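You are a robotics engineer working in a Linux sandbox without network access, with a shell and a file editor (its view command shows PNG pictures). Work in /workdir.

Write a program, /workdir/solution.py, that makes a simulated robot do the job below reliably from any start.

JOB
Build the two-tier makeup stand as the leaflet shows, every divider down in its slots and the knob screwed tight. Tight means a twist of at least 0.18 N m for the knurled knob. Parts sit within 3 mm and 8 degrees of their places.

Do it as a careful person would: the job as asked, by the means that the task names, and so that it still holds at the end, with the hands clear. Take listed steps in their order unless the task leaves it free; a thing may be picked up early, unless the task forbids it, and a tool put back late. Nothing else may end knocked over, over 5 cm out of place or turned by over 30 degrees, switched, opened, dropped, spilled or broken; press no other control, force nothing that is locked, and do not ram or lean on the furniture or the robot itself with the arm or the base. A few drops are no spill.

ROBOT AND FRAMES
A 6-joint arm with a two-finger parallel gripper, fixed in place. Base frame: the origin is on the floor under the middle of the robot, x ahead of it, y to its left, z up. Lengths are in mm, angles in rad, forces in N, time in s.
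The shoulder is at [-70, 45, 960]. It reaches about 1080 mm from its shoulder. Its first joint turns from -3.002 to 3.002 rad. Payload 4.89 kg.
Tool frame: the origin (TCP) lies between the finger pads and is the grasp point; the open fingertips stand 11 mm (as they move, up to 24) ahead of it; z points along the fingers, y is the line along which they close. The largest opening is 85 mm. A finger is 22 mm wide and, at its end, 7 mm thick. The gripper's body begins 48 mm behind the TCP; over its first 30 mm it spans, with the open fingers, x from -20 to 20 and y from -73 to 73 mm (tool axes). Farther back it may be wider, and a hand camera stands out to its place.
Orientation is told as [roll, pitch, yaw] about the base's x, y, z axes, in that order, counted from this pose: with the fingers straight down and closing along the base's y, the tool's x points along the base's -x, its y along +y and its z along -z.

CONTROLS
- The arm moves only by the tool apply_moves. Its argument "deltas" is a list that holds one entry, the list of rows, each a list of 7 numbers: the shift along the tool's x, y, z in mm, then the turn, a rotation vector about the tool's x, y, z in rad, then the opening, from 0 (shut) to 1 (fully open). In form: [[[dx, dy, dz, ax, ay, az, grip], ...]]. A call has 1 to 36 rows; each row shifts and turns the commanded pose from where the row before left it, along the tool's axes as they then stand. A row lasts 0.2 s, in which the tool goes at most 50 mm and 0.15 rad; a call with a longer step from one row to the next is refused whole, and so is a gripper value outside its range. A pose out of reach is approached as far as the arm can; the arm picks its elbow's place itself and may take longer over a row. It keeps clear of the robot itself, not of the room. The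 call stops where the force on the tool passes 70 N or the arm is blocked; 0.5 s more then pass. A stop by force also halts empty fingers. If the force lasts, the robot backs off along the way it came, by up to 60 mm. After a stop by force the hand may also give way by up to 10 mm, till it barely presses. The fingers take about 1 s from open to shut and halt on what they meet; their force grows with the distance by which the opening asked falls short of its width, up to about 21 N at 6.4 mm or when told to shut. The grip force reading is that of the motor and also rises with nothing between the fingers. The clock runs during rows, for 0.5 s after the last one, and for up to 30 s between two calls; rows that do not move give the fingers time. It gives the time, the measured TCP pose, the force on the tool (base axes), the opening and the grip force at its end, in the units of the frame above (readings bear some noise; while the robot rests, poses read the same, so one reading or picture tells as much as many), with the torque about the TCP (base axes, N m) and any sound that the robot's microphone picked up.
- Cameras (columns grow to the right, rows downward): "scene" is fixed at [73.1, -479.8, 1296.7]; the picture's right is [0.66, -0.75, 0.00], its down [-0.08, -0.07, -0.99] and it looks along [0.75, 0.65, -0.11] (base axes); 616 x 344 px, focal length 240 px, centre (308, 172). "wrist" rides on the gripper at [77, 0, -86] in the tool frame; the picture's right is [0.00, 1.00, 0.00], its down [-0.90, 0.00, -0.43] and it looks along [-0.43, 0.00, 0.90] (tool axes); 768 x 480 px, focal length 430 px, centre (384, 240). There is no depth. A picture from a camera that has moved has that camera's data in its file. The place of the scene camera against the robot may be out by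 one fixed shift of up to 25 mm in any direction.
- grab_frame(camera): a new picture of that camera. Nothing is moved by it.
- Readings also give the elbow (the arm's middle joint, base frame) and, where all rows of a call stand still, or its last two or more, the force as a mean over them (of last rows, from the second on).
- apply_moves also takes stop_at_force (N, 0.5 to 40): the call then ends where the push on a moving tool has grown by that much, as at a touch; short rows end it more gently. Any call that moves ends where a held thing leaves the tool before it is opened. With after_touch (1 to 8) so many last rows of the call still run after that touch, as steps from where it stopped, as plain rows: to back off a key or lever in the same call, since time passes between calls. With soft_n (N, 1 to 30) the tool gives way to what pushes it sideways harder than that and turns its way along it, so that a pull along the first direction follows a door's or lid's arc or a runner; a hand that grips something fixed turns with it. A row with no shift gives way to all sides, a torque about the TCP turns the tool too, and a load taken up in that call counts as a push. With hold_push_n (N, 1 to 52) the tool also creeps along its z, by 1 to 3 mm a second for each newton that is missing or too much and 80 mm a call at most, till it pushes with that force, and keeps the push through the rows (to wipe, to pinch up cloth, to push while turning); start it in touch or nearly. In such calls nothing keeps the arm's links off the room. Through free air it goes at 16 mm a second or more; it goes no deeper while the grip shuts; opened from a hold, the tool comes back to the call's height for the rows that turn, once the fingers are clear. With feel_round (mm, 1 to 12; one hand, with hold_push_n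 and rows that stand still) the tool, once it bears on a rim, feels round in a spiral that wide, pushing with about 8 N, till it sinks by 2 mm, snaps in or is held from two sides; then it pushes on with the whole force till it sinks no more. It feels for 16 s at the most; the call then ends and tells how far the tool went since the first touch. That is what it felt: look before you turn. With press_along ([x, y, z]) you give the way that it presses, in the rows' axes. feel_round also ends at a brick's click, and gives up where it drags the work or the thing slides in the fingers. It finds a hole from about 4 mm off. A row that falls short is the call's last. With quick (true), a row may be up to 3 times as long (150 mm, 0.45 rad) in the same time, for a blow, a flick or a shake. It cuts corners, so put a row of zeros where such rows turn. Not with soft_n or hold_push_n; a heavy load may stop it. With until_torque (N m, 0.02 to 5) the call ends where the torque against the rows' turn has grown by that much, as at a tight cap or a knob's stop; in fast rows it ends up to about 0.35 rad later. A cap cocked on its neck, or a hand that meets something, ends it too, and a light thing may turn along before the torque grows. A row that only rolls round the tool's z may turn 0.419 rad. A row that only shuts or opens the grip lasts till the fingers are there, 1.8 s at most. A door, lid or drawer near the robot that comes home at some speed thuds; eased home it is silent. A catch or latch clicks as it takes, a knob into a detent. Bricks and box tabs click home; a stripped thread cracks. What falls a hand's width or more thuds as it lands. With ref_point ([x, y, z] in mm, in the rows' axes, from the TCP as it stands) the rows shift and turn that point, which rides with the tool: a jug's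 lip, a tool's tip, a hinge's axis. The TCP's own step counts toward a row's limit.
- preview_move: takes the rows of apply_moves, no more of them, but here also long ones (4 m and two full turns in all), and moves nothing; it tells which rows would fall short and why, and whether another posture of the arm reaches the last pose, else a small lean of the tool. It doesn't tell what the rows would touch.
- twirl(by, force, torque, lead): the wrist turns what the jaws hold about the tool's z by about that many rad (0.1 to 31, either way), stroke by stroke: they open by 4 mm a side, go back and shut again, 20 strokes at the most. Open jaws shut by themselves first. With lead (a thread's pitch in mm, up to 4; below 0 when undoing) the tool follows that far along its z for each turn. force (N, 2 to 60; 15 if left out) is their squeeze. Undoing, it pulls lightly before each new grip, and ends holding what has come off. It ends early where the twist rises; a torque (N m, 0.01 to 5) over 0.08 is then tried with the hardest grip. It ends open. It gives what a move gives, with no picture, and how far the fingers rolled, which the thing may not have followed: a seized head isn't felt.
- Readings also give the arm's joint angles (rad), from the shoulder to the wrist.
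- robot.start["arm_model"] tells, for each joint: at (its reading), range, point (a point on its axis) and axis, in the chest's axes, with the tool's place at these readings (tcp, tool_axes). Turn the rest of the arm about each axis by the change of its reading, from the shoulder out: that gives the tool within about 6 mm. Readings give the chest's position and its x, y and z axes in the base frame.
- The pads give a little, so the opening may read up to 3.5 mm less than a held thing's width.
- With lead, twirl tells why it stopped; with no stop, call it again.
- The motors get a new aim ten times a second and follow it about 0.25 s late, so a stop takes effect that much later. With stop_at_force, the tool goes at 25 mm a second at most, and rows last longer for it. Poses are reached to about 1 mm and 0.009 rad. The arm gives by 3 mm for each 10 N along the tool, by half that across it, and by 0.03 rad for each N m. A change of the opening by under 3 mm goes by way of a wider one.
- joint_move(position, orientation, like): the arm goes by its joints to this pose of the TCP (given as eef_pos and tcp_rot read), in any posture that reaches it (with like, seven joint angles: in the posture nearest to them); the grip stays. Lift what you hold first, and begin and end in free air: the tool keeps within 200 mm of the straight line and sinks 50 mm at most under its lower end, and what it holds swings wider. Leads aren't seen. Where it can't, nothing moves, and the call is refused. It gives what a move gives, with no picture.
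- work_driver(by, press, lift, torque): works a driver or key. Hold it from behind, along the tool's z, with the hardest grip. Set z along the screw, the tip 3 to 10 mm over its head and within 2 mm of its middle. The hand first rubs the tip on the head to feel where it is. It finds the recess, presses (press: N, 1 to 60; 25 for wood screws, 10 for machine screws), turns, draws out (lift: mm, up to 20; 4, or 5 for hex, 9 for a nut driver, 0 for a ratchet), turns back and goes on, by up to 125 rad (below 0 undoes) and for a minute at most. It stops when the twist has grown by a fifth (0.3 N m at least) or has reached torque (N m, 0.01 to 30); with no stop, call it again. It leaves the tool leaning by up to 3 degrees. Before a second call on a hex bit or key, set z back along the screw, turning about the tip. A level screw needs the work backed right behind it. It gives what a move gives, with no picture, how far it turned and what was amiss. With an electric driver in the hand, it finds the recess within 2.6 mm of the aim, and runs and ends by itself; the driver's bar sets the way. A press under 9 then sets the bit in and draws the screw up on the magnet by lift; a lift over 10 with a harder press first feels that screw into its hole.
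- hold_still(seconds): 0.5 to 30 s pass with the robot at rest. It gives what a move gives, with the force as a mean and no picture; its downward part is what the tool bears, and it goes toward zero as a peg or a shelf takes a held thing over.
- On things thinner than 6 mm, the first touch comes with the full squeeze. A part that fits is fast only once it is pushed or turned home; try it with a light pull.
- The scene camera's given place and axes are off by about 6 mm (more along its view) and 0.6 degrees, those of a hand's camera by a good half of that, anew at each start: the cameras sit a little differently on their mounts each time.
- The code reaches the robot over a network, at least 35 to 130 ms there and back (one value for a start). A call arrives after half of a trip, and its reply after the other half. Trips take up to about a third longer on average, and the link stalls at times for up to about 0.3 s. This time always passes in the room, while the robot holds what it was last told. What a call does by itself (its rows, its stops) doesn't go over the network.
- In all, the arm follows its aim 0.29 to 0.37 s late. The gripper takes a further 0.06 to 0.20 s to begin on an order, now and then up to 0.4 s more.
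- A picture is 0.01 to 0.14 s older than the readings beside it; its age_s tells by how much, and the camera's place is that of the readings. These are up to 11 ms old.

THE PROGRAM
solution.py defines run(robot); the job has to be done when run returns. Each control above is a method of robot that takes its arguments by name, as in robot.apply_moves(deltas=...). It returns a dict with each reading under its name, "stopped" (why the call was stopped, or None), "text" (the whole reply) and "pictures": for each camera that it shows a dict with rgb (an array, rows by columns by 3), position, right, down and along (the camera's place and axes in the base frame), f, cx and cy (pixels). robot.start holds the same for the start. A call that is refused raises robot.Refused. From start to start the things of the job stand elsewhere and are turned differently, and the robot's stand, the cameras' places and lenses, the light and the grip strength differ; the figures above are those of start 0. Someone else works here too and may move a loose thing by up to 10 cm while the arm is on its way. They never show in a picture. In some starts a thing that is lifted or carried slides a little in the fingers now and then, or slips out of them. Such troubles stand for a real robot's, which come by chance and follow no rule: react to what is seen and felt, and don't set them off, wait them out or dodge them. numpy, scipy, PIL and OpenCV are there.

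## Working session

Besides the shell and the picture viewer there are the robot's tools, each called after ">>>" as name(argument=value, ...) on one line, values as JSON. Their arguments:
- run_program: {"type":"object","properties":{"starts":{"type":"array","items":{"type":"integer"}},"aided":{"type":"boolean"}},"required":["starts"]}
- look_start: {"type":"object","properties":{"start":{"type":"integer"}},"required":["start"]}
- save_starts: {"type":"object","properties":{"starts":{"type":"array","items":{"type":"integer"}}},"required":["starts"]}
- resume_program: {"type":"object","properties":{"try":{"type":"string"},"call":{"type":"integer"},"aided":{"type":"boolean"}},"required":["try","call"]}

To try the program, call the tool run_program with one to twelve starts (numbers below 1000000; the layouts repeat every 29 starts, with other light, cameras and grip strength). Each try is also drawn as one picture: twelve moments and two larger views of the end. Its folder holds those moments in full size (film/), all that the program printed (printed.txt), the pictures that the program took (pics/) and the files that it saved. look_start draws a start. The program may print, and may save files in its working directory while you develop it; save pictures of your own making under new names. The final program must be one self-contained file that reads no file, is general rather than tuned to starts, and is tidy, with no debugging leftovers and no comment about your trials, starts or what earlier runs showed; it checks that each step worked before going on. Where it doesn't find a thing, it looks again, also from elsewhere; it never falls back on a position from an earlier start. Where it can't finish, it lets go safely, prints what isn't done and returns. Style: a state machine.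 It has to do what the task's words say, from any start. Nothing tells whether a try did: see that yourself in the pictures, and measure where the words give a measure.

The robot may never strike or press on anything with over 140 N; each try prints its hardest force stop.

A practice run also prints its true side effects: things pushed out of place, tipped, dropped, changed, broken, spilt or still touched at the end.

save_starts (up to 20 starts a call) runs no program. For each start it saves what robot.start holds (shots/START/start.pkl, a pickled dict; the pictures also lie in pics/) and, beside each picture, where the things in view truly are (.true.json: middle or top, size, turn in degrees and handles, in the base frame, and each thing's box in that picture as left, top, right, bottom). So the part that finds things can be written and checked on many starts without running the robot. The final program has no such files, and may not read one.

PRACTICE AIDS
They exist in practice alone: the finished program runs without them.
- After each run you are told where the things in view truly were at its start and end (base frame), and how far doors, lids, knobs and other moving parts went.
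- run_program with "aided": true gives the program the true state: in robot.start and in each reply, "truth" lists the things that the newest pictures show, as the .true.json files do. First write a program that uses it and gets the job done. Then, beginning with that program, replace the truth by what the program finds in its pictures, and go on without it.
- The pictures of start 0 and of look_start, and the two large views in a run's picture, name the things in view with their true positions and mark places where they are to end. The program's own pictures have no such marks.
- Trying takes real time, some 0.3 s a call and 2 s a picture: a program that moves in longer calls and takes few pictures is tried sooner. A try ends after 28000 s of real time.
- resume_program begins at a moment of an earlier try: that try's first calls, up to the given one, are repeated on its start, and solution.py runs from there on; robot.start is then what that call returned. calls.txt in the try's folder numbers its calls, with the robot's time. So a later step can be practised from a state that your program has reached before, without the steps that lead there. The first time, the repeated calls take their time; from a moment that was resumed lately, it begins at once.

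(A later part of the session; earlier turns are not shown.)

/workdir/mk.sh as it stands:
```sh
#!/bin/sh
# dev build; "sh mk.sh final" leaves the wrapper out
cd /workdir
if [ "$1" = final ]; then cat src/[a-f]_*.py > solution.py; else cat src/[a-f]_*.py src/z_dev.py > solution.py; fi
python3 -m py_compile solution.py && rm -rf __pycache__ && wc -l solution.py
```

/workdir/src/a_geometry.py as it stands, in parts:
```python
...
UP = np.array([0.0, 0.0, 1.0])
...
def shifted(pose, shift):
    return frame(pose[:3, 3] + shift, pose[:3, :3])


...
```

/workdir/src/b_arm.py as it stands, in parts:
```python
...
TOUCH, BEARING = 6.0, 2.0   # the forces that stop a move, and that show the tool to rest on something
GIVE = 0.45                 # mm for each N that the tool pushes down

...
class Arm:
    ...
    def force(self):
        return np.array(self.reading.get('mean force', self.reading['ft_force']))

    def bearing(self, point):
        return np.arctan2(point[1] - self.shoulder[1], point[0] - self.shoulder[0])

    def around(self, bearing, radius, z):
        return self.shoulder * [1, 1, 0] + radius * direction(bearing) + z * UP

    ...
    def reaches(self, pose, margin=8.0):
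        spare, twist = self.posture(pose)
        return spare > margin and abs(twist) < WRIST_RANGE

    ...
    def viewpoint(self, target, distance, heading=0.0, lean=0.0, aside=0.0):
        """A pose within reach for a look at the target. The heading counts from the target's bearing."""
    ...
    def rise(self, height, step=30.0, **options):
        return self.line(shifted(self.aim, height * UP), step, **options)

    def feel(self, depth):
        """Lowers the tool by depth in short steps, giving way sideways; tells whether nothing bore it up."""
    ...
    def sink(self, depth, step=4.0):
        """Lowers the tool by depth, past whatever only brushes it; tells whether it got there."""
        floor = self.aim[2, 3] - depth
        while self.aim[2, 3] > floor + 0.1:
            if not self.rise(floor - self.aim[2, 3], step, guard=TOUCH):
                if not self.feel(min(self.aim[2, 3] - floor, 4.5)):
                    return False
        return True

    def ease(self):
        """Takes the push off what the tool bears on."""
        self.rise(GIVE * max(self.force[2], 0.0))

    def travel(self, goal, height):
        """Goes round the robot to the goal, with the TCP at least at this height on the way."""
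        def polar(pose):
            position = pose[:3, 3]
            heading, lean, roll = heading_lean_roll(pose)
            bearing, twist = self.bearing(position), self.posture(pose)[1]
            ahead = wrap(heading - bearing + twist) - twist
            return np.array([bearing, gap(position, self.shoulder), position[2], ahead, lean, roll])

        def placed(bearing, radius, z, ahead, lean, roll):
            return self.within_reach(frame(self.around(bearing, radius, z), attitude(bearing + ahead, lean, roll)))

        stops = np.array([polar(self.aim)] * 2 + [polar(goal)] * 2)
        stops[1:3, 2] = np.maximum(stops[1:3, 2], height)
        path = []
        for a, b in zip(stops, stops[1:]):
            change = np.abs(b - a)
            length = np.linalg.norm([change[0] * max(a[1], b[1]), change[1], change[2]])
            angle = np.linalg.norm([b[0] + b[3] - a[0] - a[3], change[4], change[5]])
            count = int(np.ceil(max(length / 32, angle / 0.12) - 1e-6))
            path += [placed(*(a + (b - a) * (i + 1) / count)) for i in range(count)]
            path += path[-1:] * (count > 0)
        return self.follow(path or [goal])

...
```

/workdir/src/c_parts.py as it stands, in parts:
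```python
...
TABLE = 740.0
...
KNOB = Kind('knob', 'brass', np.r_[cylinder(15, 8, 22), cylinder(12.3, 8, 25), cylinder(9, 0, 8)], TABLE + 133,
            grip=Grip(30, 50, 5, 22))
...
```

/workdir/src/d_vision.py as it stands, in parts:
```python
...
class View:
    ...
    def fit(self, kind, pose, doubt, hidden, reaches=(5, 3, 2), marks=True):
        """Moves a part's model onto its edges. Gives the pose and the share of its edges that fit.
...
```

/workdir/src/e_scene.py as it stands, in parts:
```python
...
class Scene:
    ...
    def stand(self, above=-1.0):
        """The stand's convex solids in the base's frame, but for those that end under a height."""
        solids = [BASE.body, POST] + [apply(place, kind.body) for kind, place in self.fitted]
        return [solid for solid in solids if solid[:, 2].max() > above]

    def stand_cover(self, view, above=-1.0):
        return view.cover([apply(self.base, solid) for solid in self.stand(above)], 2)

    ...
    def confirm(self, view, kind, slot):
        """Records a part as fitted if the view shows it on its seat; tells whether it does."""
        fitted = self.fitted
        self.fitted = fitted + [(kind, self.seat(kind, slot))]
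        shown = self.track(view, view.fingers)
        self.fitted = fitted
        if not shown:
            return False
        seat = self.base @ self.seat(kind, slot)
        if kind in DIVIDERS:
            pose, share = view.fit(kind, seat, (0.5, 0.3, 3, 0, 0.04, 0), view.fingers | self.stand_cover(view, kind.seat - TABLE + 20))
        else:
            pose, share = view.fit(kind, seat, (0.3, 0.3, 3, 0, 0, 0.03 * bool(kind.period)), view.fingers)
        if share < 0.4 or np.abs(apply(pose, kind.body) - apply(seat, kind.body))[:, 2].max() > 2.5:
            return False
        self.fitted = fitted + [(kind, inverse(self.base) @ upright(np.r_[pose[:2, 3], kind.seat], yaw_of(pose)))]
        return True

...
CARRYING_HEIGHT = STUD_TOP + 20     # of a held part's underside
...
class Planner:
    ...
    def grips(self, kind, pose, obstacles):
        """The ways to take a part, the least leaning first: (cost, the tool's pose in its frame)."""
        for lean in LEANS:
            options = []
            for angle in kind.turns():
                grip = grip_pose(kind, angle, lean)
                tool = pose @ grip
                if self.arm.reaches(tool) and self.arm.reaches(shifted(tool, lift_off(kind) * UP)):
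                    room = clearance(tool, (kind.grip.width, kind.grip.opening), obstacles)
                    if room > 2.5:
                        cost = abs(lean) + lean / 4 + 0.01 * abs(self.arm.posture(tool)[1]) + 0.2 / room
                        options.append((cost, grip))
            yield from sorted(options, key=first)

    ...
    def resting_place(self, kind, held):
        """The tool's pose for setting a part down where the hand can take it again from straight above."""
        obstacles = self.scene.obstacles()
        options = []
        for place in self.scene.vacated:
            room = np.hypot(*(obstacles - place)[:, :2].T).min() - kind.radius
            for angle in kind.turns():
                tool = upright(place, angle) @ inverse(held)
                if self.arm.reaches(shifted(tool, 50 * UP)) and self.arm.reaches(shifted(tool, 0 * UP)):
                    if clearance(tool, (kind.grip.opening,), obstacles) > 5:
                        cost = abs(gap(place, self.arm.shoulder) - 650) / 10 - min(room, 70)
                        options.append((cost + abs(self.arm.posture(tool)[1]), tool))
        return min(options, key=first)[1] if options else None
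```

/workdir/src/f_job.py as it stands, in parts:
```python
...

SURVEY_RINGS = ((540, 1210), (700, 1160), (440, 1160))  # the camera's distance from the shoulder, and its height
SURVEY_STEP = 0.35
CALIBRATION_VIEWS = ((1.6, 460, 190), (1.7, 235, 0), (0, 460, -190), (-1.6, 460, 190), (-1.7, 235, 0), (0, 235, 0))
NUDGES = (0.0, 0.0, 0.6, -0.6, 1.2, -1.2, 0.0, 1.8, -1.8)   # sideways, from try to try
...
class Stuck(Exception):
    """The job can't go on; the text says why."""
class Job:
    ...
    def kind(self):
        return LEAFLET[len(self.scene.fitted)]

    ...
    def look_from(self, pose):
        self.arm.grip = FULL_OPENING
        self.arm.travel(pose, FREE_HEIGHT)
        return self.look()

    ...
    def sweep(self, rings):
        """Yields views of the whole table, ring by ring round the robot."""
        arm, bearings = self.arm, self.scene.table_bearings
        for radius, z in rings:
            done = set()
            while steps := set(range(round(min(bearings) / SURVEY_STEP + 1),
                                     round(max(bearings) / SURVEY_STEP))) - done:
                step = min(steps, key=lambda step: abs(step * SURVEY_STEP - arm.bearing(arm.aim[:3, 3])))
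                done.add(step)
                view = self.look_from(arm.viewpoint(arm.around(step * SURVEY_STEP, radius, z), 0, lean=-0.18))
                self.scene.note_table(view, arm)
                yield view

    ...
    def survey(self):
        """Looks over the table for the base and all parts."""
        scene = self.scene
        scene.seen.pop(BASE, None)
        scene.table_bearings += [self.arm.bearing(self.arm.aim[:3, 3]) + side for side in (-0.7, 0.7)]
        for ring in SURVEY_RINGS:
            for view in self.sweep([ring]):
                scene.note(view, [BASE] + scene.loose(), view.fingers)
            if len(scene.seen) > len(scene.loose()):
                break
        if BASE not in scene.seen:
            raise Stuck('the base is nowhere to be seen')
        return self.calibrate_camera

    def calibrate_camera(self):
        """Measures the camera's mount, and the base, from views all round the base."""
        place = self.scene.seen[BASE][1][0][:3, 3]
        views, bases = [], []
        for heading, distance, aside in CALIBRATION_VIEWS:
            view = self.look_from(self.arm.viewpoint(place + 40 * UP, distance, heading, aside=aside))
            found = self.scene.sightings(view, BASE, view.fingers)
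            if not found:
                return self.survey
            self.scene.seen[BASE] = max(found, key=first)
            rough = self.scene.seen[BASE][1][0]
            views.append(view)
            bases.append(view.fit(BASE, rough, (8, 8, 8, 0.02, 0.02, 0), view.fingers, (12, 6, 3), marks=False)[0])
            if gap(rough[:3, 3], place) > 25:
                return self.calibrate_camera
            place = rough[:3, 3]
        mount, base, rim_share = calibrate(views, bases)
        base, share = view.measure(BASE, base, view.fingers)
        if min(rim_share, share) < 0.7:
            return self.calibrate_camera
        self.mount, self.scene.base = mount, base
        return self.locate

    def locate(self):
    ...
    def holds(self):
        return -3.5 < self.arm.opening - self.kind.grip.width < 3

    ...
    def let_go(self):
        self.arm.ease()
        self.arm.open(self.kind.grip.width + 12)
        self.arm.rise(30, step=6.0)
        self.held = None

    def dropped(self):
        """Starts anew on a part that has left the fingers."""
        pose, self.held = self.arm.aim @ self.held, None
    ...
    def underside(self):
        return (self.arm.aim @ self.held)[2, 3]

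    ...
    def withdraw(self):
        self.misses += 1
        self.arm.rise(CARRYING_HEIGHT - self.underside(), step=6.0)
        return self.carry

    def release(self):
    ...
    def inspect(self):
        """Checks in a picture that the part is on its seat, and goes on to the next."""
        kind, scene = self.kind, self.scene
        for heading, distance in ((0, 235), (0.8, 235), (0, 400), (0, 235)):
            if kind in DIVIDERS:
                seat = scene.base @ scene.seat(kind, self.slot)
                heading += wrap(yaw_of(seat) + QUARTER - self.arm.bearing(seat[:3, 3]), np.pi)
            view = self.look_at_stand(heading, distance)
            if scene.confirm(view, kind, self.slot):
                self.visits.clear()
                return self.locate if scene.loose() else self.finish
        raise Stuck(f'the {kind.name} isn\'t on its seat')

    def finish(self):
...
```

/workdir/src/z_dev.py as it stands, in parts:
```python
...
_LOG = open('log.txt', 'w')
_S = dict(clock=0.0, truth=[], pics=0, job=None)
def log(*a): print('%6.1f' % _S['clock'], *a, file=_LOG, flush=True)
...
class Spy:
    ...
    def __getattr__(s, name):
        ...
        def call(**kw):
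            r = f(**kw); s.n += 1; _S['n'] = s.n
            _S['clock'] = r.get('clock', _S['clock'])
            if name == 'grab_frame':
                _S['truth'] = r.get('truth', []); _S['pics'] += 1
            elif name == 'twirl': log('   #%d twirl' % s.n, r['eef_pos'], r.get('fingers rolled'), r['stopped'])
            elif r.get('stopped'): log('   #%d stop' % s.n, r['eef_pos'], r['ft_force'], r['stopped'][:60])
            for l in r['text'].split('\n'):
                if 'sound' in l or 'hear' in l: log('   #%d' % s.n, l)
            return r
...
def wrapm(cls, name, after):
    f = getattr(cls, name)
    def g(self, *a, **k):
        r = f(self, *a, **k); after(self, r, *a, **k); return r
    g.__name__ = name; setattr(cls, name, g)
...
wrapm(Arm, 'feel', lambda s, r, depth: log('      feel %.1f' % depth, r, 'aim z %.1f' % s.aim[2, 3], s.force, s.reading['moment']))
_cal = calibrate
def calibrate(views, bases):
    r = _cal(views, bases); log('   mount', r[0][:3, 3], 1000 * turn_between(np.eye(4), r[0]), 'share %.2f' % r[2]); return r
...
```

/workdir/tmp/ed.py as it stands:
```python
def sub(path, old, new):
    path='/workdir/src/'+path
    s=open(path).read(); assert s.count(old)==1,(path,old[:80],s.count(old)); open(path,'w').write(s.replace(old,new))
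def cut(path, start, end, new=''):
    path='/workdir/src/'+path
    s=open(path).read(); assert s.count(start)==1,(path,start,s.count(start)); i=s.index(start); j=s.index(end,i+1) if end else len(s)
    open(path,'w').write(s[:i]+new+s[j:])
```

View /workdir/runs/018_start13/film.png

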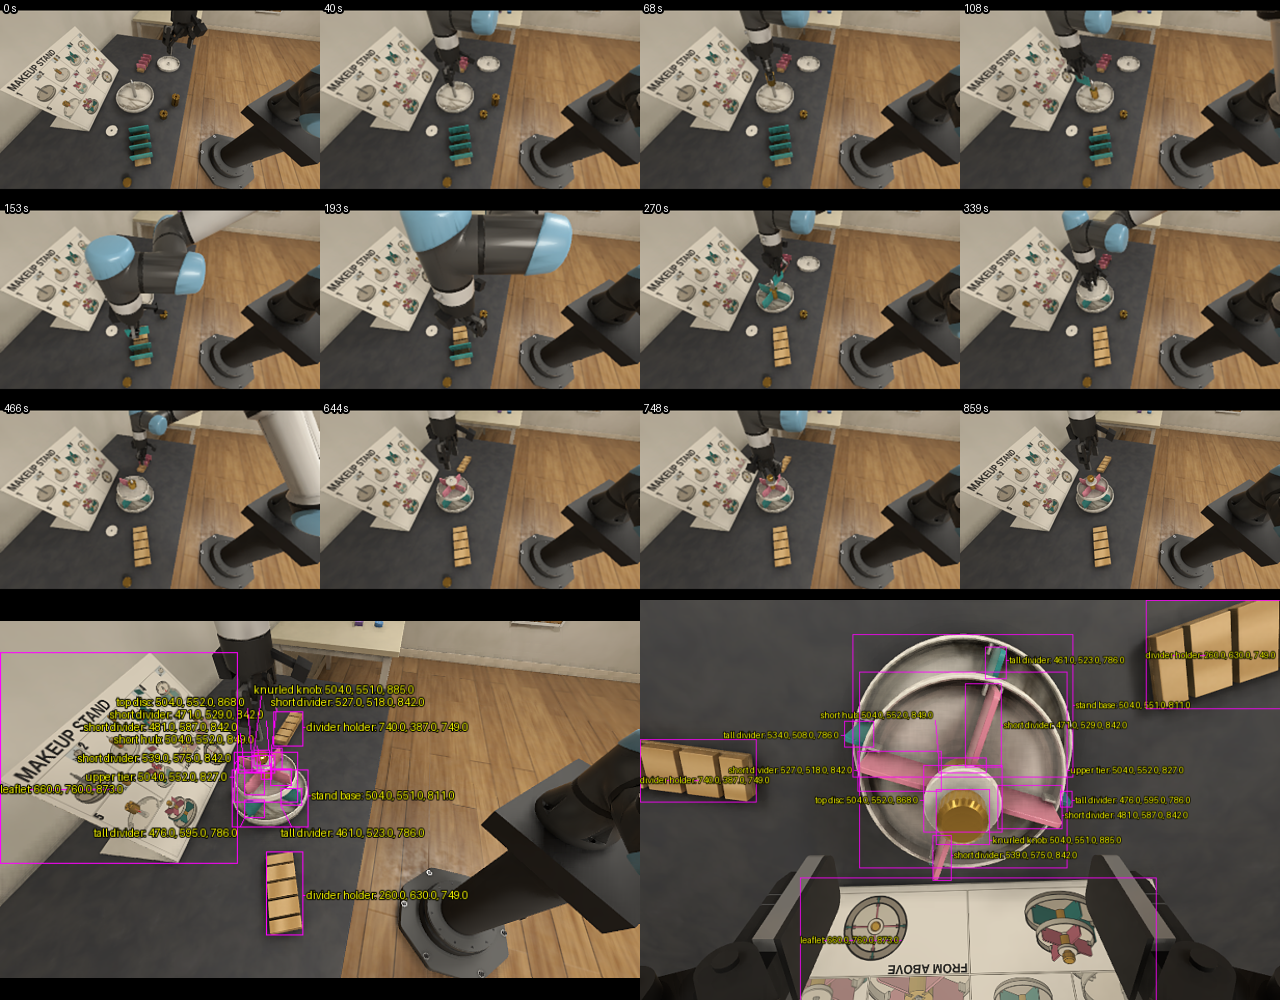

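```bash
cd /workdir/tmp && cat > e1.py <<'E'
from ed import *
cut('b_arm.py', "        floor = self.aim[2, 3] - depth\n", "    def travel(", '''        floor = self.aim[2, 3] - depth
        for _ in range(10):
            if self.aim[2, 3] < floor + 0.1 or self.rise(floor - self.aim[2, 3], step, guard=TOUCH):
                return True
            if not self.feel(min(self.aim[2, 3] - floor, 4.5)):
                break
        return False

    def ease(self):
        """Takes the push off what the tool bears on."""
        self.rise(GIVE * max(self.force[2], 0.0))

    def tug(self):
        """Pulls lightly upward; tells whether what the tool holds is fast."""
        for _ in range(7):
            self.rise(1.2, rest=3)
            if self.force[2] < -FAST:
                self.rise(GIVE * (self.force[2] + 1))
                return True
        return False

''')
sub('b_arm.py', "GIVE = 0.45  ", "FAST = 4.0                  # a pull that no loose part withstands\nGIVE = 0.45  ")
sub('f_job.py', '''        arm.ease()
        arm.rise(1.6, rest=3)
        if arm.force[2] > -BEARING:
            return self.withdraw
        arm.rise(-1.6)
        return self.tighten
''', '''        arm.ease()
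        return self.tighten if arm.tug() else self.withdraw
''')
sub('f_job.py', '''        self.misses += 1
        self.arm.rise(CARRYING_HEIGHT - self.underside(), step=6.0)
        return self.carry
''', '''        """Lifts the part for another try, unless it has become fast on the stand."""
        arm = self.arm
        self.misses += 1
        if not arm.rise(CARRYING_HEIGHT - self.underside(), step=4.0, guard=2 * TOUCH) and self.holds() and arm.tug():
            return self.tighten if self.kind is KNOB else self.release
        return self.carry
''')
sub('f_job.py', "SURVEY_RINGS = ((540, 1210), (700, 1160), (440, 1160))  # the camera's distance from the shoulder, and its height\nSURVEY_STEP = 0.35\n",
 "# The camera's distance from the shoulder, its height, and by how much of a step its bearings are offset.\nSURVEY_RINGS = ((540, 1210, 0.0), (700, 1160, 0.5), (440, 1160, 0.5), (740, 1130, 0.0))\nSURVEY_STEP = 0.35\n")
cut('f_job.py', "        for radius, z in rings:\n", "                self.scene.note_table", '''        for radius, z, offset in rings:
            left = list(SURVEY_STEP * (np.arange(-7, 8) + offset))
            while stops := [stop for stop in left if min(bearings) + 0.1 < stop < max(bearings) - 0.1]:
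                stop = min(stops, key=lambda stop: abs(stop - arm.bearing(arm.aim[:3, 3])))
                left.remove(stop)
                view = self.look_from(arm.viewpoint(arm.around(stop, radius, z), 0, lean=-0.18))
''')
sub('f_job.py', "for side in (-0.7, 0.7)]", "for side in (-0.5, 0.5)]")
sub('f_job.py', "        raise Stuck(f'the {kind.name} isn\\'t on its seat')\n", "        return self.locate\n")
sub('e_scene.py', '''            pose, share = view.fit(kind, seat, (0.5, 0.3, 3, 0, 0.04, 0), view.fingers | self.stand_cover(view, kind.seat - TABLE + 20))
''', '''            hidden = view.fingers | self.stand_cover(view, kind.seat - TABLE + 20)
            pose, share = view.fit(kind, seat, (0.5, 0.3, 3, 0, 0.04, 0), hidden)
''')
sub('e_scene.py', "self.arm.reaches(shifted(tool, 0 * UP))", "self.arm.reaches(tool)")
sub('z_dev.py', "            r = f(**kw); s.n += 1; _S['n'] = s.n\n", "            if s.n > 1100 or time.time() - _T0 > 2700: raise RuntimeError('watchdog')\n            r = f(**kw); s.n += 1; _S['n'] = s.n\n")
sub('z_dev.py', "_S = dict(", "_T0 = time.time()\n_S = dict(")
sub('z_dev.py', "_cal = calibrate\n", "wrapm(Arm, 'tug', lambda s, r: log('   tug', r, 'aim z %.1f' % s.aim[2, 3], s.force))\n_cal = calibrate\n")
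E
python3 e1.py && sh /workdir/mk.sh
```

```text
1425 solution.py
```

>>> run_program(starts=[49,30,32,0,4,5,6,9,12,15,22,24], aided=true)

```text
start 49: the program ran to its end; ended at 1024 s after 498 calls; force stops 0; side effects: none; picture: runs/019_start49/film.png
truly, at the start (base frame, mm): stand base middle [663.0, 630.0, 811.0], turned 136.0 degrees; tall hub middle [310.0, 936.0, 771.0], turned -106.0 degrees; short hub middle [453.0, 646.0, 755.0], turned -51.0 degrees; upper tier middle [778.0, 336.0, 749.0], turned -133.0 degrees; tall divider middle [431.0, 797.0, 776.0], turned 83.0 degrees; tall divider middle [467.0, 792.0, 776.0], turned 83.0 degrees; tall divider middle [502.0, 787.0, 776.0], turned 83.0 degrees; tall divider middle [538.0, 783.0, 776.0], turned 83.0 degrees; short divider middle [783.0, 532.0, 766.0], turned 36.0 degrees; short divider middle [804.0, 502.0, 766.0], turned 36.0 degrees; short divider middle [825.0, 473.0, 766.0], turned 36.0 degrees; short divider middle [846.0, 444.0, 766.0], turned 36.0 degrees; knurled knob middle [416.0, 685.0, 752.0], turned 135.0 degrees
truly, at the end (base frame, mm): stand base middle [662.0, 630.0, 811.0], turned 136.0 degrees; tall hub middle [662.0, 631.0, 787.0], turned -134.0 degrees; short hub middle [662.0, 631.0, 849.0], turned -44.0 degrees; upper tier middle [662.0, 630.0, 827.0], turned -133.0 degrees; tall divider middle [700.0, 595.0, 786.0], turned -44.0 degrees; tall divider middle [625.0, 667.0, 786.0], turned -44.0 degrees; tall divider middle [627.0, 593.0, 786.0], turned -133.0 degrees; short divider middle [693.0, 602.0, 842.0], turned -42.0 degrees; short divider middle [632.0, 660.0, 842.0], turned -42.0 degrees; short divider middle [634.0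, 601.0, 842.0], turned 47.0 degrees; short divider middle [690.0, 661.0, 842.0], turned 48.0 degrees; top disc middle [663.0, 631.0, 868.0], turned 176.0 degrees; knurled knob middle [662.0, 630.0, 885.0], turned -116.0 degrees; divider holder middle [814.0, 488.0, 749.0], turned -54.0 degrees; divider holder middle [484.0, 790.0, 749.0], turned -7.0 degrees; leaflet middle [761.0, 946.0, 873.0], turned -35.0 degrees
The stand is built and its knob is tight.

start 30: the program ran to its end; ended at 914 s after 450 calls; force stops 0; side effects: none; picture: runs/019_start30/film.png
truly, at the start (base frame, mm): stand base middle [550.0, 591.0, 811.0], turned 23.0 degrees; tall hub middle [284.0, 552.0, 771.0], turned 136.0 degrees; short hub middle [371.0, 468.0, 755.0], turned 83.0 degrees; upper tier middle [645.0, 307.0, 749.0], turned -33.0 degrees; tall divider middle [283.0, 753.0, 776.0], turned 25.0 degrees; tall divider middle [298.0, 720.0, 776.0], turned 25.0 degrees; tall divider middle [313.0, 687.0, 776.0], turned 25.0 degrees; tall divider middle [328.0, 655.0, 776.0], turned 25.0 degrees; short divider middle [707.0, 448.0, 766.0], turned 68.0 degrees; short divider middle [741.0, 435.0, 766.0], turned 68.0 degrees; short divider middle [774.0, 422.0, 766.0], turned 68.0 degrees; short divider middle [808.0, 409.0, 766.0], turned 68.0 degrees; top disc middle [236.0, 610.0, 744.0], turned -54.0 degrees; knurled knob middle [479.0, 813.0, 752.0], turned -62.0 degrees; divider holder middle [305.0, 704.0, 749.0], turned -65.0 degrees
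truly, at the end (base frame, mm): stand base middle [550.0, 591.0, 811.0], turned 23.0 degrees; short hub middle [550.0, 591.0, 849.0], turned 113.0 degrees; upper tier middle [551.0, 591.0, 827.0], turned -67.0 degrees; tall divider middle [571.0, 543.0, 786.0], turned 113.0 degrees; tall divider middle [501.0, 570.0, 786.0], turned 23.0 degrees; tall divider middle [529.0, 640.0, 786.0], turned 114.0 degrees; short divider middle [589.0, 607.0, 842.0], turned 23.0 degrees; short divider middle [535.0, 629.0, 842.0], turned 113.0 degrees; short divider middle [513.0, 575.0, 842.0], turned 23.0 degrees; short divider middle [566.0, 553.0, 842.0], turned 113.0 degrees; top disc middle [551.0, 591.0, 868.0], turned -76.0 degrees; knurled knob middle [550.0, 591.0, 885.0], turned 130.0 degrees; leaflet middle [747.0, 809.0, 873.0], turned -48.0 degrees; divider holder middle [305.0, 703.0, 749.0], turned -65.0 degrees; divider holder middle [758.0, 428.0, 749.0], turned -21.0 degrees
The stand is built and its knob is tight.

start 32: the program ran to its end; ended at 652 s after 365 calls; force stops 0; side effects: none; picture: runs/019_start32/film.png
truly, at the start (base frame, mm): stand base middle [496.0, 658.0, 811.0], turned 44.0 degrees; tall hub middle [520.0, 474.0, 771.0], turned -51.0 degrees; short hub middle [255.0, 464.0, 755.0], turned 153.0 degrees; upper tier middle [684.0, 367.0, 749.0], turned 46.0 degrees; tall divider middle [160.0, 741.0, 776.0], turned 75.0 degrees; tall divider middle [195.0, 732.0, 776.0], turned 75.0 degrees; tall divider middle [230.0, 722.0, 776.0], turned 75.0 degrees; tall divider middle [264.0, 712.0, 776.0], turned 75.0 degrees; short divider middle [705.0, 564.0, 766.0], turned 32.0 degrees; short divider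 middle [724.0, 534.0, 766.0], turned 32.0 degrees; short divider middle [743.0, 503.0, 766.0], turned 32.0 degrees; short divider middle [762.0, 473.0, 766.0], turned 32.0 degrees; top disc middle [392.0, 517.0, 744.0], turned -137.0 degrees; knurled knob middle [449.0, 837.0, 752.0], turned -95.0 degrees; divider holder middle [212.0, 727.0, 749.0], turned -15.0 degrees
truly, at the end (base frame, mm): stand base middle [496.0, 658.0, 811.0], turned 44.0 degrees; short hub middle [496.0, 657.0, 849.0], turned -136.0 degrees; upper tier middle [496.0, 657.0, 827.0], turned 44.0 degrees; tall divider middle [459.0, 622.0, 786.0], turned 44.0 degrees; tall divider middle [460.0, 696.0, 786.0], turned 134.0 degrees; short divider middle [705.0, 564.0, 766.0], turned 32.0 degrees; short divider middle [724.0, 534.0, 766.0], turned 32.0 degrees; short divider middle [743.0, 503.0, 766.0], turned 32.0 degrees; short divider middle [614.0, 624.0, 742.0], turned 71.0 degrees; top disc middle [392.0, 517.0, 744.0], turned -137.0 degrees; knurled knob middle [449.0, 837.0, 752.0], turned -95.0 degrees
Stopped: no short divider is to be seen standing on the table. Not fitted: 4 x short divider, 1 x top disc, 1 x knob. The knob is not tight.

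start 0: the program ran to its end; ended at 168 s after 87 calls; force stops 0; side effects: none; picture: runs/019_start0/film.png
truly, at the start (base frame, mm): stand base middle [505.0, 565.0, 811.0], turned -43.0 degrees; tall hub middle [667.0, 600.0, 771.0], turned -124.0 degrees; short hub middle [589.0, 362.0, 755.0], turned 60.0 degrees; upper tier middle [705.0, 288.0, 749.0], turned 123.0 degrees; tall divider middle [332.0, 862.0, 776.0], turned 72.0 degrees; tall divider middle [366.0, 851.0, 776.0], turned 72.0 degrees; tall divider middle [400.0, 840.0, 776.0], turned 72.0 degrees; tall divider middle [434.0, 829.0, 776.0], turned 72.0 degrees; top disc middle [337.0, 628.0, 744.0], turned -67.0 degrees; knurled knob middle [468.0, 740.0, 752.0], turned 74.0 degrees
truly, at the end (base frame, mm): stand base middle [505.0, 565.0, 811.0], turned -43.0 degrees; tall hub middle [656.0, 673.0, 759.0], turned -170.0 degrees; short hub middle [589.0, 362.0, 755.0], turned 60.0 degrees; upper tier middle [705.0, 288.0, 749.0], turned 123.0 degrees; tall divider middle [332.0, 862.0, 776.0], turned 72.0 degrees; tall divider middle [366.0, 851.0, 776.0], turned 72.0 degrees; tall divider middle [400.0, 840.0, 776.0], turned 72.0 degrees; top disc middle [337.0, 628.0, 744.0], turned -67.0 degrees; knurled knob middle [468.0, 740.0, 752.0], turned 74.0 degrees
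Stopped: no tall hub is to be seen standing on the table. Not fitted: 1 x tall hub, 4 x tall divider, 1 x upper tier, 1 x short hub, 4 x short divider, 1 x top disc, 1 x knob. The knob is not tight.

start 4: the program ran to its end; ended at 898 s after 444 calls; force stops 0; side effects: none; picture: runs/019_start4/film.png
truly, at the start (base frame, mm): stand base middle [545.0, 634.0, 811.0], turned -71.0 degrees; tall hub middle [291.0, 766.0, 771.0], turned 173.0 degrees; short hub middle [297.0, 682.0, 755.0], turned 46.0 degrees; upper tier middle [659.0, 368.0, 749.0], turned 171.0 degrees; tall divider middle [344.0, 855.0, 776.0], turned 55.0 degrees; tall divider middle [374.0, 834.0, 776.0], turned 55.0 degrees; tall divider middle [403.0, 813.0, 776.0], turned 55.0 degrees; tall divider middle [433.0, 793.0, 776.0], turned 55.0 degrees; short divider middle [791.0, 495.0, 766.0], turned 28.0 degrees; short divider middle [808.0, 463.0, 766.0], turned 28.0 degrees; short divider middle [825.0, 431.0, 766.0], turned 28.0 degrees; short divider middle [842.0, 400.0, 766.0], turned 28.0 degrees; top disc middle [131.0, 816.0, 744.0], turned 20.0 degrees; knurled knob middle [349.0, 719.0, 752.0], turned 116.0 degrees
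truly, at the end (base frame, mm): stand base middle [545.0, 634.0, 811.0], turned -71.0 degrees; short hub middle [545.0, 635.0, 849.0], turned 19.0 degrees; upper tier middle [545.0, 634.0, 827.0], turned -161.0 degrees; tall divider middle [561.0, 585.0, 786.0], turned 109.0 degrees; tall divider middle [496.0, 617.0, 786.0], turned 19.0 degrees; tall divider middle [528.0, 684.0, 786.0], turned 109.0 degrees; tall divider middle [596.0, 652.0, 786.0], turned 19.0 degrees; short divider middle [559.0, 596.0, 842.0], turned 109.0 degrees; short divider middle [507.0, 621.0, 842.0], turned 20.0 degrees; short divider middle [532.0, 673.0, 842.0], turned 109.0 degrees; short divider middle [584.0, 648.0, 842.0], turned 19.0 degrees; top disc middle [545.0, 635.0, 868.0], turned -7.0 degrees; knurled knob middle [545.0, 634.0, 885.0], turned -167.0 degrees; divider holder middle [389.0, 824.0, 749.0], turned -35.0 degrees; leaflet middle [773.0, 825.0, 873.0], turned -30.0 degrees; divider holder middle [817.0, 447.0, 749.0], turned -62.0 degrees
The stand is built and its knob is tight.

start 5: the program ran to its end; ended at 984 s after 483 calls; force stops 0; side effects: none; picture: runs/019_start5/film.png
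truly, at the start (base frame, mm): stand base middle [590.0, 565.0, 811.0], turned -46.0 degrees; tall hub middle [548.0, 822.0, 771.0], turned 13.0 degrees; short hub middle [575.0, 373.0, 755.0], turned 165.0 degrees; upper tier middle [768.0, 270.0, 749.0], turned -47.0 degrees; tall divider middle [378.0, 808.0, 776.0], turned 52.0 degrees; tall divider middle [406.0, 786.0, 776.0], turned 52.0 degrees; tall divider middle [435.0, 764.0, 776.0], turned 52.0 degrees; tall divider middle [463.0, 742.0, 776.0], turned 52.0 degrees; short divider middle [729.0, 501.0, 766.0], turned 55.0 degrees; short divider middle [759.0, 481.0, 766.0], turned 55.0 degrees; short divider middle [788.0, 460.0, 766.0], turned 55.0 degrees; short divider middle [818.0, 439.0, 766.0], turned 55.0 degrees; top disc middle [209.0, 733.0, 744.0], turned -148.0 degrees; knurled knob middle [475.0, 486.0, 752.0], turned 118.0 degrees
truly, at the end (base frame, mm): stand base middle [590.0, 565.0, 811.0], turned -46.0 degrees; short hub middle [590.0, 565.0, 849.0], turned 135.0 degrees; upper tier middle [591.0, 565.0, 827.0], turned -46.0 degrees; tall divider middle [626.0, 529.0, 786.0], turned -47.0 degrees; tall divider middle [554.0, 530.0, 786.0], turned 44.0 degrees; tall divider middle [554.0, 604.0, 786.0], turned -46.0 degrees; short divider middle [620.0, 594.0, 842.0], turned 43.0 degrees; short divider middle [562.0, 595.0, 842.0], turned -47.0 degrees; short divider middle [561.0, 537.0, 842.0], turned 43.0 degrees; short divider middle [620.0, 535.0, 842.0], turned -47.0 degrees; top disc middle [591.0, 566.0, 868.0], turned -172.0 degrees; knurled knob middle [590.0, 565.0, 885.0], turned -141.0 degrees; leaflet middle [833.0, 653.0, 873.0], turned -50.0 degrees; divider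 holder middle [770.0, 472.0, 749.0], turned -34.0 degrees; divider holder middle [420.0, 776.0, 749.0], turned -38.0 degrees
The stand is built and its knob is tight.

start 6: the program ran to its end; ended at 923 s after 435 calls; force stops 0; side effects: none; picture: runs/019_start6/film.png
truly, at the start (base frame, mm): stand base middle [564.0, 616.0, 811.0], turned 42.0 degrees; tall hub middle [217.0, 653.0, 771.0], turned 90.0 degrees; short hub middle [728.0, 498.0, 755.0], turned -178.0 degrees; upper tier middle [692.0, 285.0, 749.0], turned -68.0 degrees; tall divider middle [395.0, 862.0, 776.0], turned 55.0 degrees; tall divider middle [424.0, 841.0, 776.0], turned 55.0 degrees; tall divider middle [454.0, 821.0, 776.0], turned 55.0 degrees; tall divider middle [483.0, 800.0, 776.0], turned 55.0 degrees; short divider middle [757.0, 578.0, 766.0], turned 54.0 degrees; top disc middle [157.0, 897.0, 744.0], turned -177.0 degrees; divider holder middle [439.0, 831.0, 749.0], turned -35.0 degrees
truly, at the end (base frame, mm): stand base middle [564.0, 616.0, 811.0], turned 42.0 degrees; short hub middle [564.0, 616.0, 849.0], turned 132.0 degrees; upper tier middle [564.0, 616.0, 827.0], turned -48.0 degrees; tall divider middle [599.0, 577.0, 786.0], turned -48.0 degrees; tall divider middle [525.0, 582.0, 786.0], turned 42.0 degrees; tall divider middle [530.0, 655.0, 786.0], turned 132.0 degrees; short divider middle [595.0, 644.0, 842.0], turned 42.0 degrees; short divider middle [537.0, 647.0, 842.0], turned -48.0 degrees; short divider middle [533.0, 589.0, 842.0], turned -138.0 degrees; short divider middle [592.0, 586.0, 842.0], turned 132.0 degrees; top disc middle [564.0, 616.0, 868.0], turned 153.0 degrees; knurled knob middle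 [564.0, 616.0, 885.0], turned 37.0 degrees; leaflet middle [659.0, 874.0, 873.0], turned -42.0 degrees; divider holder middle [801.0, 546.0, 749.0], turned -36.0 degrees; divider holder middle [439.0, 831.0, 749.0], turned -35.0 degrees
The stand is built and its knob is tight.

start 9: the program ran to its end; ended at 948 s after 458 calls; force stops 0; side effects: none; picture: runs/019_start9/film.png
truly, at the start (base frame, mm): stand base middle [648.0, 616.0, 811.0], turned 78.0 degrees; tall hub middle [470.0, 540.0, 771.0], turned -76.0 degrees; short hub middle [747.0, 337.0, 755.0], turned -49.0 degrees; upper tier middle [821.0, 197.0, 749.0], turned 88.0 degrees; tall divider middle [381.0, 822.0, 776.0], turned 31.0 degrees; tall divider middle [399.0, 791.0, 776.0], turned 31.0 degrees; tall divider middle [418.0, 760.0, 776.0], turned 31.0 degrees; tall divider middle [437.0, 729.0, 776.0], turned 31.0 degrees; short divider middle [790.0, 449.0, 766.0], turned 59.0 degrees; short divider middle [821.0, 431.0, 766.0], turned 59.0 degrees; short divider middle [852.0, 413.0, 766.0], turned 59.0 degrees; short divider middle [883.0, 394.0, 766.0], turned 59.0 degrees; top disc middle [270.0, 732.0, 744.0], turned -74.0 degrees; knurled knob middle [492.0, 899.0, 752.0], turned 134.0 degrees
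truly, at the end (base frame, mm): stand base middle [600.0, 663.0, 811.0], turned 81.0 degrees; short hub middle [600.0, 663.0, 849.0], turned -9.0 degrees; upper tier middle [600.0, 664.0, 827.0], turned 171.0 degrees; tall divider middle [591.0, 613.0, 786.0], turned 81.0 degrees; tall divider middle [608.0, 715.0, 786.0], turned -99.0 degrees; tall divider middle [651.0, 655.0, 786.0], turned 170.0 degrees; tall divider middle [549.0, 672.0, 786.0], turned -9.0 degrees; short divider middle [641.0, 658.0, 842.0], turned -8.0 degrees; short divider middle [560.0, 669.0, 842.0], turned -8.0 degrees; short divider middle [595.0, 623.0, 842.0], turned 82.0 degrees; short divider middle [607.0, 705.0, 842.0], turned 81.0 degrees; top disc middle [600.0, 663.0, 868.0], turned -105.0 degrees; knurled knob middle [600.0, 663.0, 885.0], turned 4.0 degrees; divider holder middle [409.0, 776.0, 749.0], turned -59.0 degrees; leaflet middle [888.0, 781.0, 873.0], turned -55.0 degrees; divider holder middle [836.0, 422.0, 749.0], turned -30.0 degrees
The stand is built and its knob is tight.

start 12: the program ran to its end; ended at 892 s after 447 calls; force stops 0; side effects: none; picture: runs/019_start12/film.png
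truly, at the start (base frame, mm): stand base middle [728.0, -150.0, 811.0], turned 47.0 degrees; tall hub middle [734.0, 198.0, 771.0], turned -125.0 degrees; short hub middle [527.0, -187.0, 755.0], turned 167.0 degrees; upper tier middle [637.0, -481.0, 749.0], turned 132.0 degrees; tall divider middle [654.0, 173.0, 776.0], turned -34.0 degrees; tall divider middle [634.0, 144.0, 776.0], turned -34.0 degrees; tall divider middle [614.0, 114.0, 776.0], turned -34.0 degrees; tall divider middle [594.0, 84.0, 776.0], turned -34.0 degrees; short divider middle [808.0, -374.0, 766.0], turned 1.0 degrees; short divider middle [810.0, -482.0, 766.0], turned 1.0 degrees; top disc middle [854.0, 129.0, 744.0], turned 112.0 degrees; knurled knob middle [501.0, 85.0, 752.0], turned -74.0 degrees; divider holder middle [624.0, 129.0, 749.0], turned -124.0 degrees
truly, at the end (base frame, mm): stand base middle [728.0, -149.0, 811.0], turned 47.0 degrees; short hub middle [728.0, -150.0, 849.0], turned -132.0 degrees; upper tier middle [728.0, -150.0, 827.0], turned 138.0 degrees; tall divider middle [692.0, -188.0, 786.0], turned 47.0 degrees; tall divider middle [690.0, -114.0, 786.0], turned -43.0 degrees; tall divider middle [763.0, -112.0, 786.0], turned 47.0 degrees; short divider middle [759.0, -177.0, 842.0], turned -42.0 degrees; short divider middle [756.0, -118.0, 842.0], turned 48.0 degrees; short divider middle [697.0, -121.0, 842.0], turned -42.0 degrees; short divider middle [700.0, -180.0, 842.0], turned 48.0 degrees; top disc middle [727.0, -150.0, 868.0], turned 92.0 degrees; knurled knob middle [728.0, -149.0, 885.0], turned 5.0 degrees; leaflet middle [1021.0, -133.0, 873.0], turned -95.0 degrees; divider holder middle [624.0, 129.0, 749.0], turned -124.0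 degrees; divider holder middle [809.0, -429.0, 749.0], turned -89.0 degrees
The stand is built and its knob is tight.

start 15: the program ran to its end; ended at 154 s after 81 calls; force stops 0; side effects: none; picture: runs/019_start15/film.png
truly, at the start (base frame, mm): stand base middle [539.0, 605.0, 811.0], turned -50.0 degrees; tall hub middle [363.0, 558.0, 771.0], turned -31.0 degrees; short hub middle [531.0, 366.0, 755.0], turned 154.0 degrees; upper tier middle [672.0, 315.0, 749.0], turned -63.0 degrees; tall divider middle [265.0, 838.0, 776.0], turned 73.0 degrees; tall divider middle [299.0, 827.0, 776.0], turned 73.0 degrees; tall divider middle [334.0, 817.0, 776.0], turned 73.0 degrees; tall divider middle [368.0, 807.0, 776.0], turned 73.0 degrees; short divider middle [781.0, 561.0, 766.0], turned 36.0 degrees; short divider middle [802.0, 532.0, 766.0], turned 36.0 degrees; short divider middle [823.0, 503.0, 766.0], turned 36.0 degrees; short divider middle [845.0, 474.0, 766.0], turned 36.0 degrees; top disc middle [170.0, 878.0, 744.0], turned -94.0 degrees; knurled knob middle [457.0, 865.0, 752.0], turned 149.0 degrees; divider holder middle [316.0, 822.0, 749.0], turned -17.0 degrees
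truly, at the end (base frame, mm): stand base middle [539.0, 605.0, 811.0], turned -50.0 degrees; tall hub middle [378.0, 632.0, 759.0], turned -10.0 degrees; short hub middle [531.0, 366.0, 755.0], turned 154.0 degrees; upper tier middle [672.0, 315.0, 749.0], turned -63.0 degrees; tall divider middle [265.0, 838.0, 776.0], turned 73.0 degrees; tall divider middle [299.0, 827.0, 776.0], turned 73.0 degrees; tall divider middle [334.0, 817.0, 776.0], turned 73.0 degrees; tall divider middle [368.0, 807.0, 776.0], turned 73.0 degrees; short divider middle [781.0, 561.0, 766.0], turned 36.0 degrees; short divider middle [802.0, 532.0, 766.0], turned 36.0 degrees; short divider middle [823.0, 503.0, 766.0], turned 36.0 degrees; short divider middle [845.0, 474.0, 766.0], turned 36.0 degrees; top disc middle [170.0, 878.0, 744.0], turned -94.0 degrees; knurled knob middle [457.0, 865.0, 752.0], turned 149.0 degrees
Stopped: no tall hub is to be seen standing on the table. Not fitted: 1 x tall hub, 4 x tall divider, 1 x upper tier, 1 x short hub, 4 x short divider, 1 x top disc, 1 x knob. The knob is not tight.

start 22: the program ran to its end; ended at 670 s after 370 calls; force stops 0; side effects: none; picture: runs/019_start22/film.png
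truly, at the start (base frame, mm): stand base middle [427.0, 673.0, 811.0], turned 68.0 degrees; tall hub middle [123.0, 657.0, 771.0], turned 50.0 degrees; short hub middle [304.0, 449.0, 755.0], turned -142.0 degrees; upper tier middle [696.0, 329.0, 749.0], turned 135.0 degrees; tall divider middle [129.0, 804.0, 776.0], turned 37.0 degrees; tall divider middle [151.0, 776.0, 776.0], turned 37.0 degrees; tall divider middle [172.0, 747.0, 776.0], turned 37.0 degrees; tall divider middle [194.0, 718.0, 776.0], turned 37.0 degrees; short divider middle [578.0, 565.0, 766.0], turned 72.0 degrees; short divider middle [612.0, 554.0, 766.0], turned 72.0 degrees; short divider middle [646.0, 543.0, 766.0], turned 72.0 degrees; short divider middle [680.0, 532.0, 766.0], turned 72.0 degrees; top disc middle [51.0, 856.0, 744.0], turned 158.0 degrees; knurled knob middle [123.0, 930.0, 752.0], turned -96.0 degrees
truly, at the end (base frame, mm): stand base middle [427.0, 673.0, 811.0], turned 68.0 degrees; short hub middle [427.0, 673.0, 849.0], turned 161.0 degrees; upper tier middle [427.0, 674.0, 827.0], turned 159.0 degrees; tall divider middle [408.0, 625.0, 786.0], turned 69.0 degrees; tall divider middle [379.0, 693.0, 786.0], turned -21.0 degrees; short divider middle [468.0, 659.0, 842.0], turned -22.0 degrees; short divider middle [612.0, 554.0, 766.0], turned 72.0 degrees; short divider middle [646.0, 543.0, 766.0], turned 72.0 degrees; short divider middle [680.0, 532.0, 766.0], turned 72.0 degrees; top disc middle [51.0, 856.0, 744.0], turned 158.0 degrees; knurled knob middle [123.0, 930.0, 752.0], turned -96.0 degrees; divider holder middle [629.0, 549.0, 749.0], turned -18.0 degrees
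Stopped: no short divider is to be seen standing on the table. Not fitted: 4 x short divider, 1 x top disc, 1 x knob. The knob is not tight.

start 24: the program ran to its end; ended at 926 s after 470 calls; force stops 0; side effects: none; picture: runs/019_start24/film.png
truly, at the start (base frame, mm): stand base middle [587.0, 491.0, 811.0], turned -132.0 degrees; tall hub middle [541.0, 722.0, 771.0], turned 169.0 degrees; short hub middle [550.0, 321.0, 755.0], turned 28.0 degrees; upper tier middle [760.0, 158.0, 749.0], turned -62.0 degrees; tall divider middle [280.0, 747.0, 776.0], turned 44.0 degrees; tall divider middle [305.0, 721.0, 776.0], turned 44.0 degrees; tall divider middle [330.0, 695.0, 776.0], turned 44.0 degrees; tall divider middle [355.0, 669.0, 776.0], turned 44.0 degrees; short divider middle [791.0, 447.0, 766.0], turned 6.0 degrees; short divider middle [794.0, 411.0, 766.0], turned 6.0 degrees; short divider middle [798.0, 375.0, 766.0], turned 6.0 degrees; short divider middle [801.0, 339.0, 766.0], turned 6.0 degrees; top disc middle [365.0, 916.0, 744.0], turned 160.0 degrees; knurled knob middle [382.0, 529.0, 752.0], turned 116.0 degrees; divider holder middle [796.0, 393.0, 749.0], turned -84.0 degrees
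truly, at the end (base frame, mm): stand base middle [587.0, 491.0, 811.0], turned -132.0 degrees; short hub middle [587.0, 491.0, 849.0], turned 48.0 degrees; upper tier middle [587.0, 491.0, 827.0], turned -42.0 degrees; tall divider middle [552.0, 453.0, 786.0], turned 48.0 degrees; tall divider middle [547.0, 526.0, 786.0], turned -41.0 degrees; tall divider middle [622.0, 529.0, 786.0], turned 48.0 degrees; tall divider middle [626.0, 457.0, 786.0], turned -42.0 degrees; short divider middle [559.0, 460.0, 842.0], turned 48.0 degrees; short divider middle [557.0, 519.0, 842.0], turned -42.0 degrees; short divider middle [615.0, 521.0, 842.0], turned 48.0 degrees; short divider middle [617.0, 464.0, 842.0], turned -42.0 degrees; top disc middle [587.0, 491.0, 868.0], turned -106.0 degrees; knurled knob middle [587.0, 491.0, 885.0], turned -162.0 degrees; divider holder middle [796.0, 393.0, 749.0], turned -85.0 degrees; leaflet middle [780.0, 771.0, 873.0], turned -50.0 degrees; divider holder middle [317.0, 708.0, 749.0], turned -46.0 degrees
The stand is built and its knob is tight.
```

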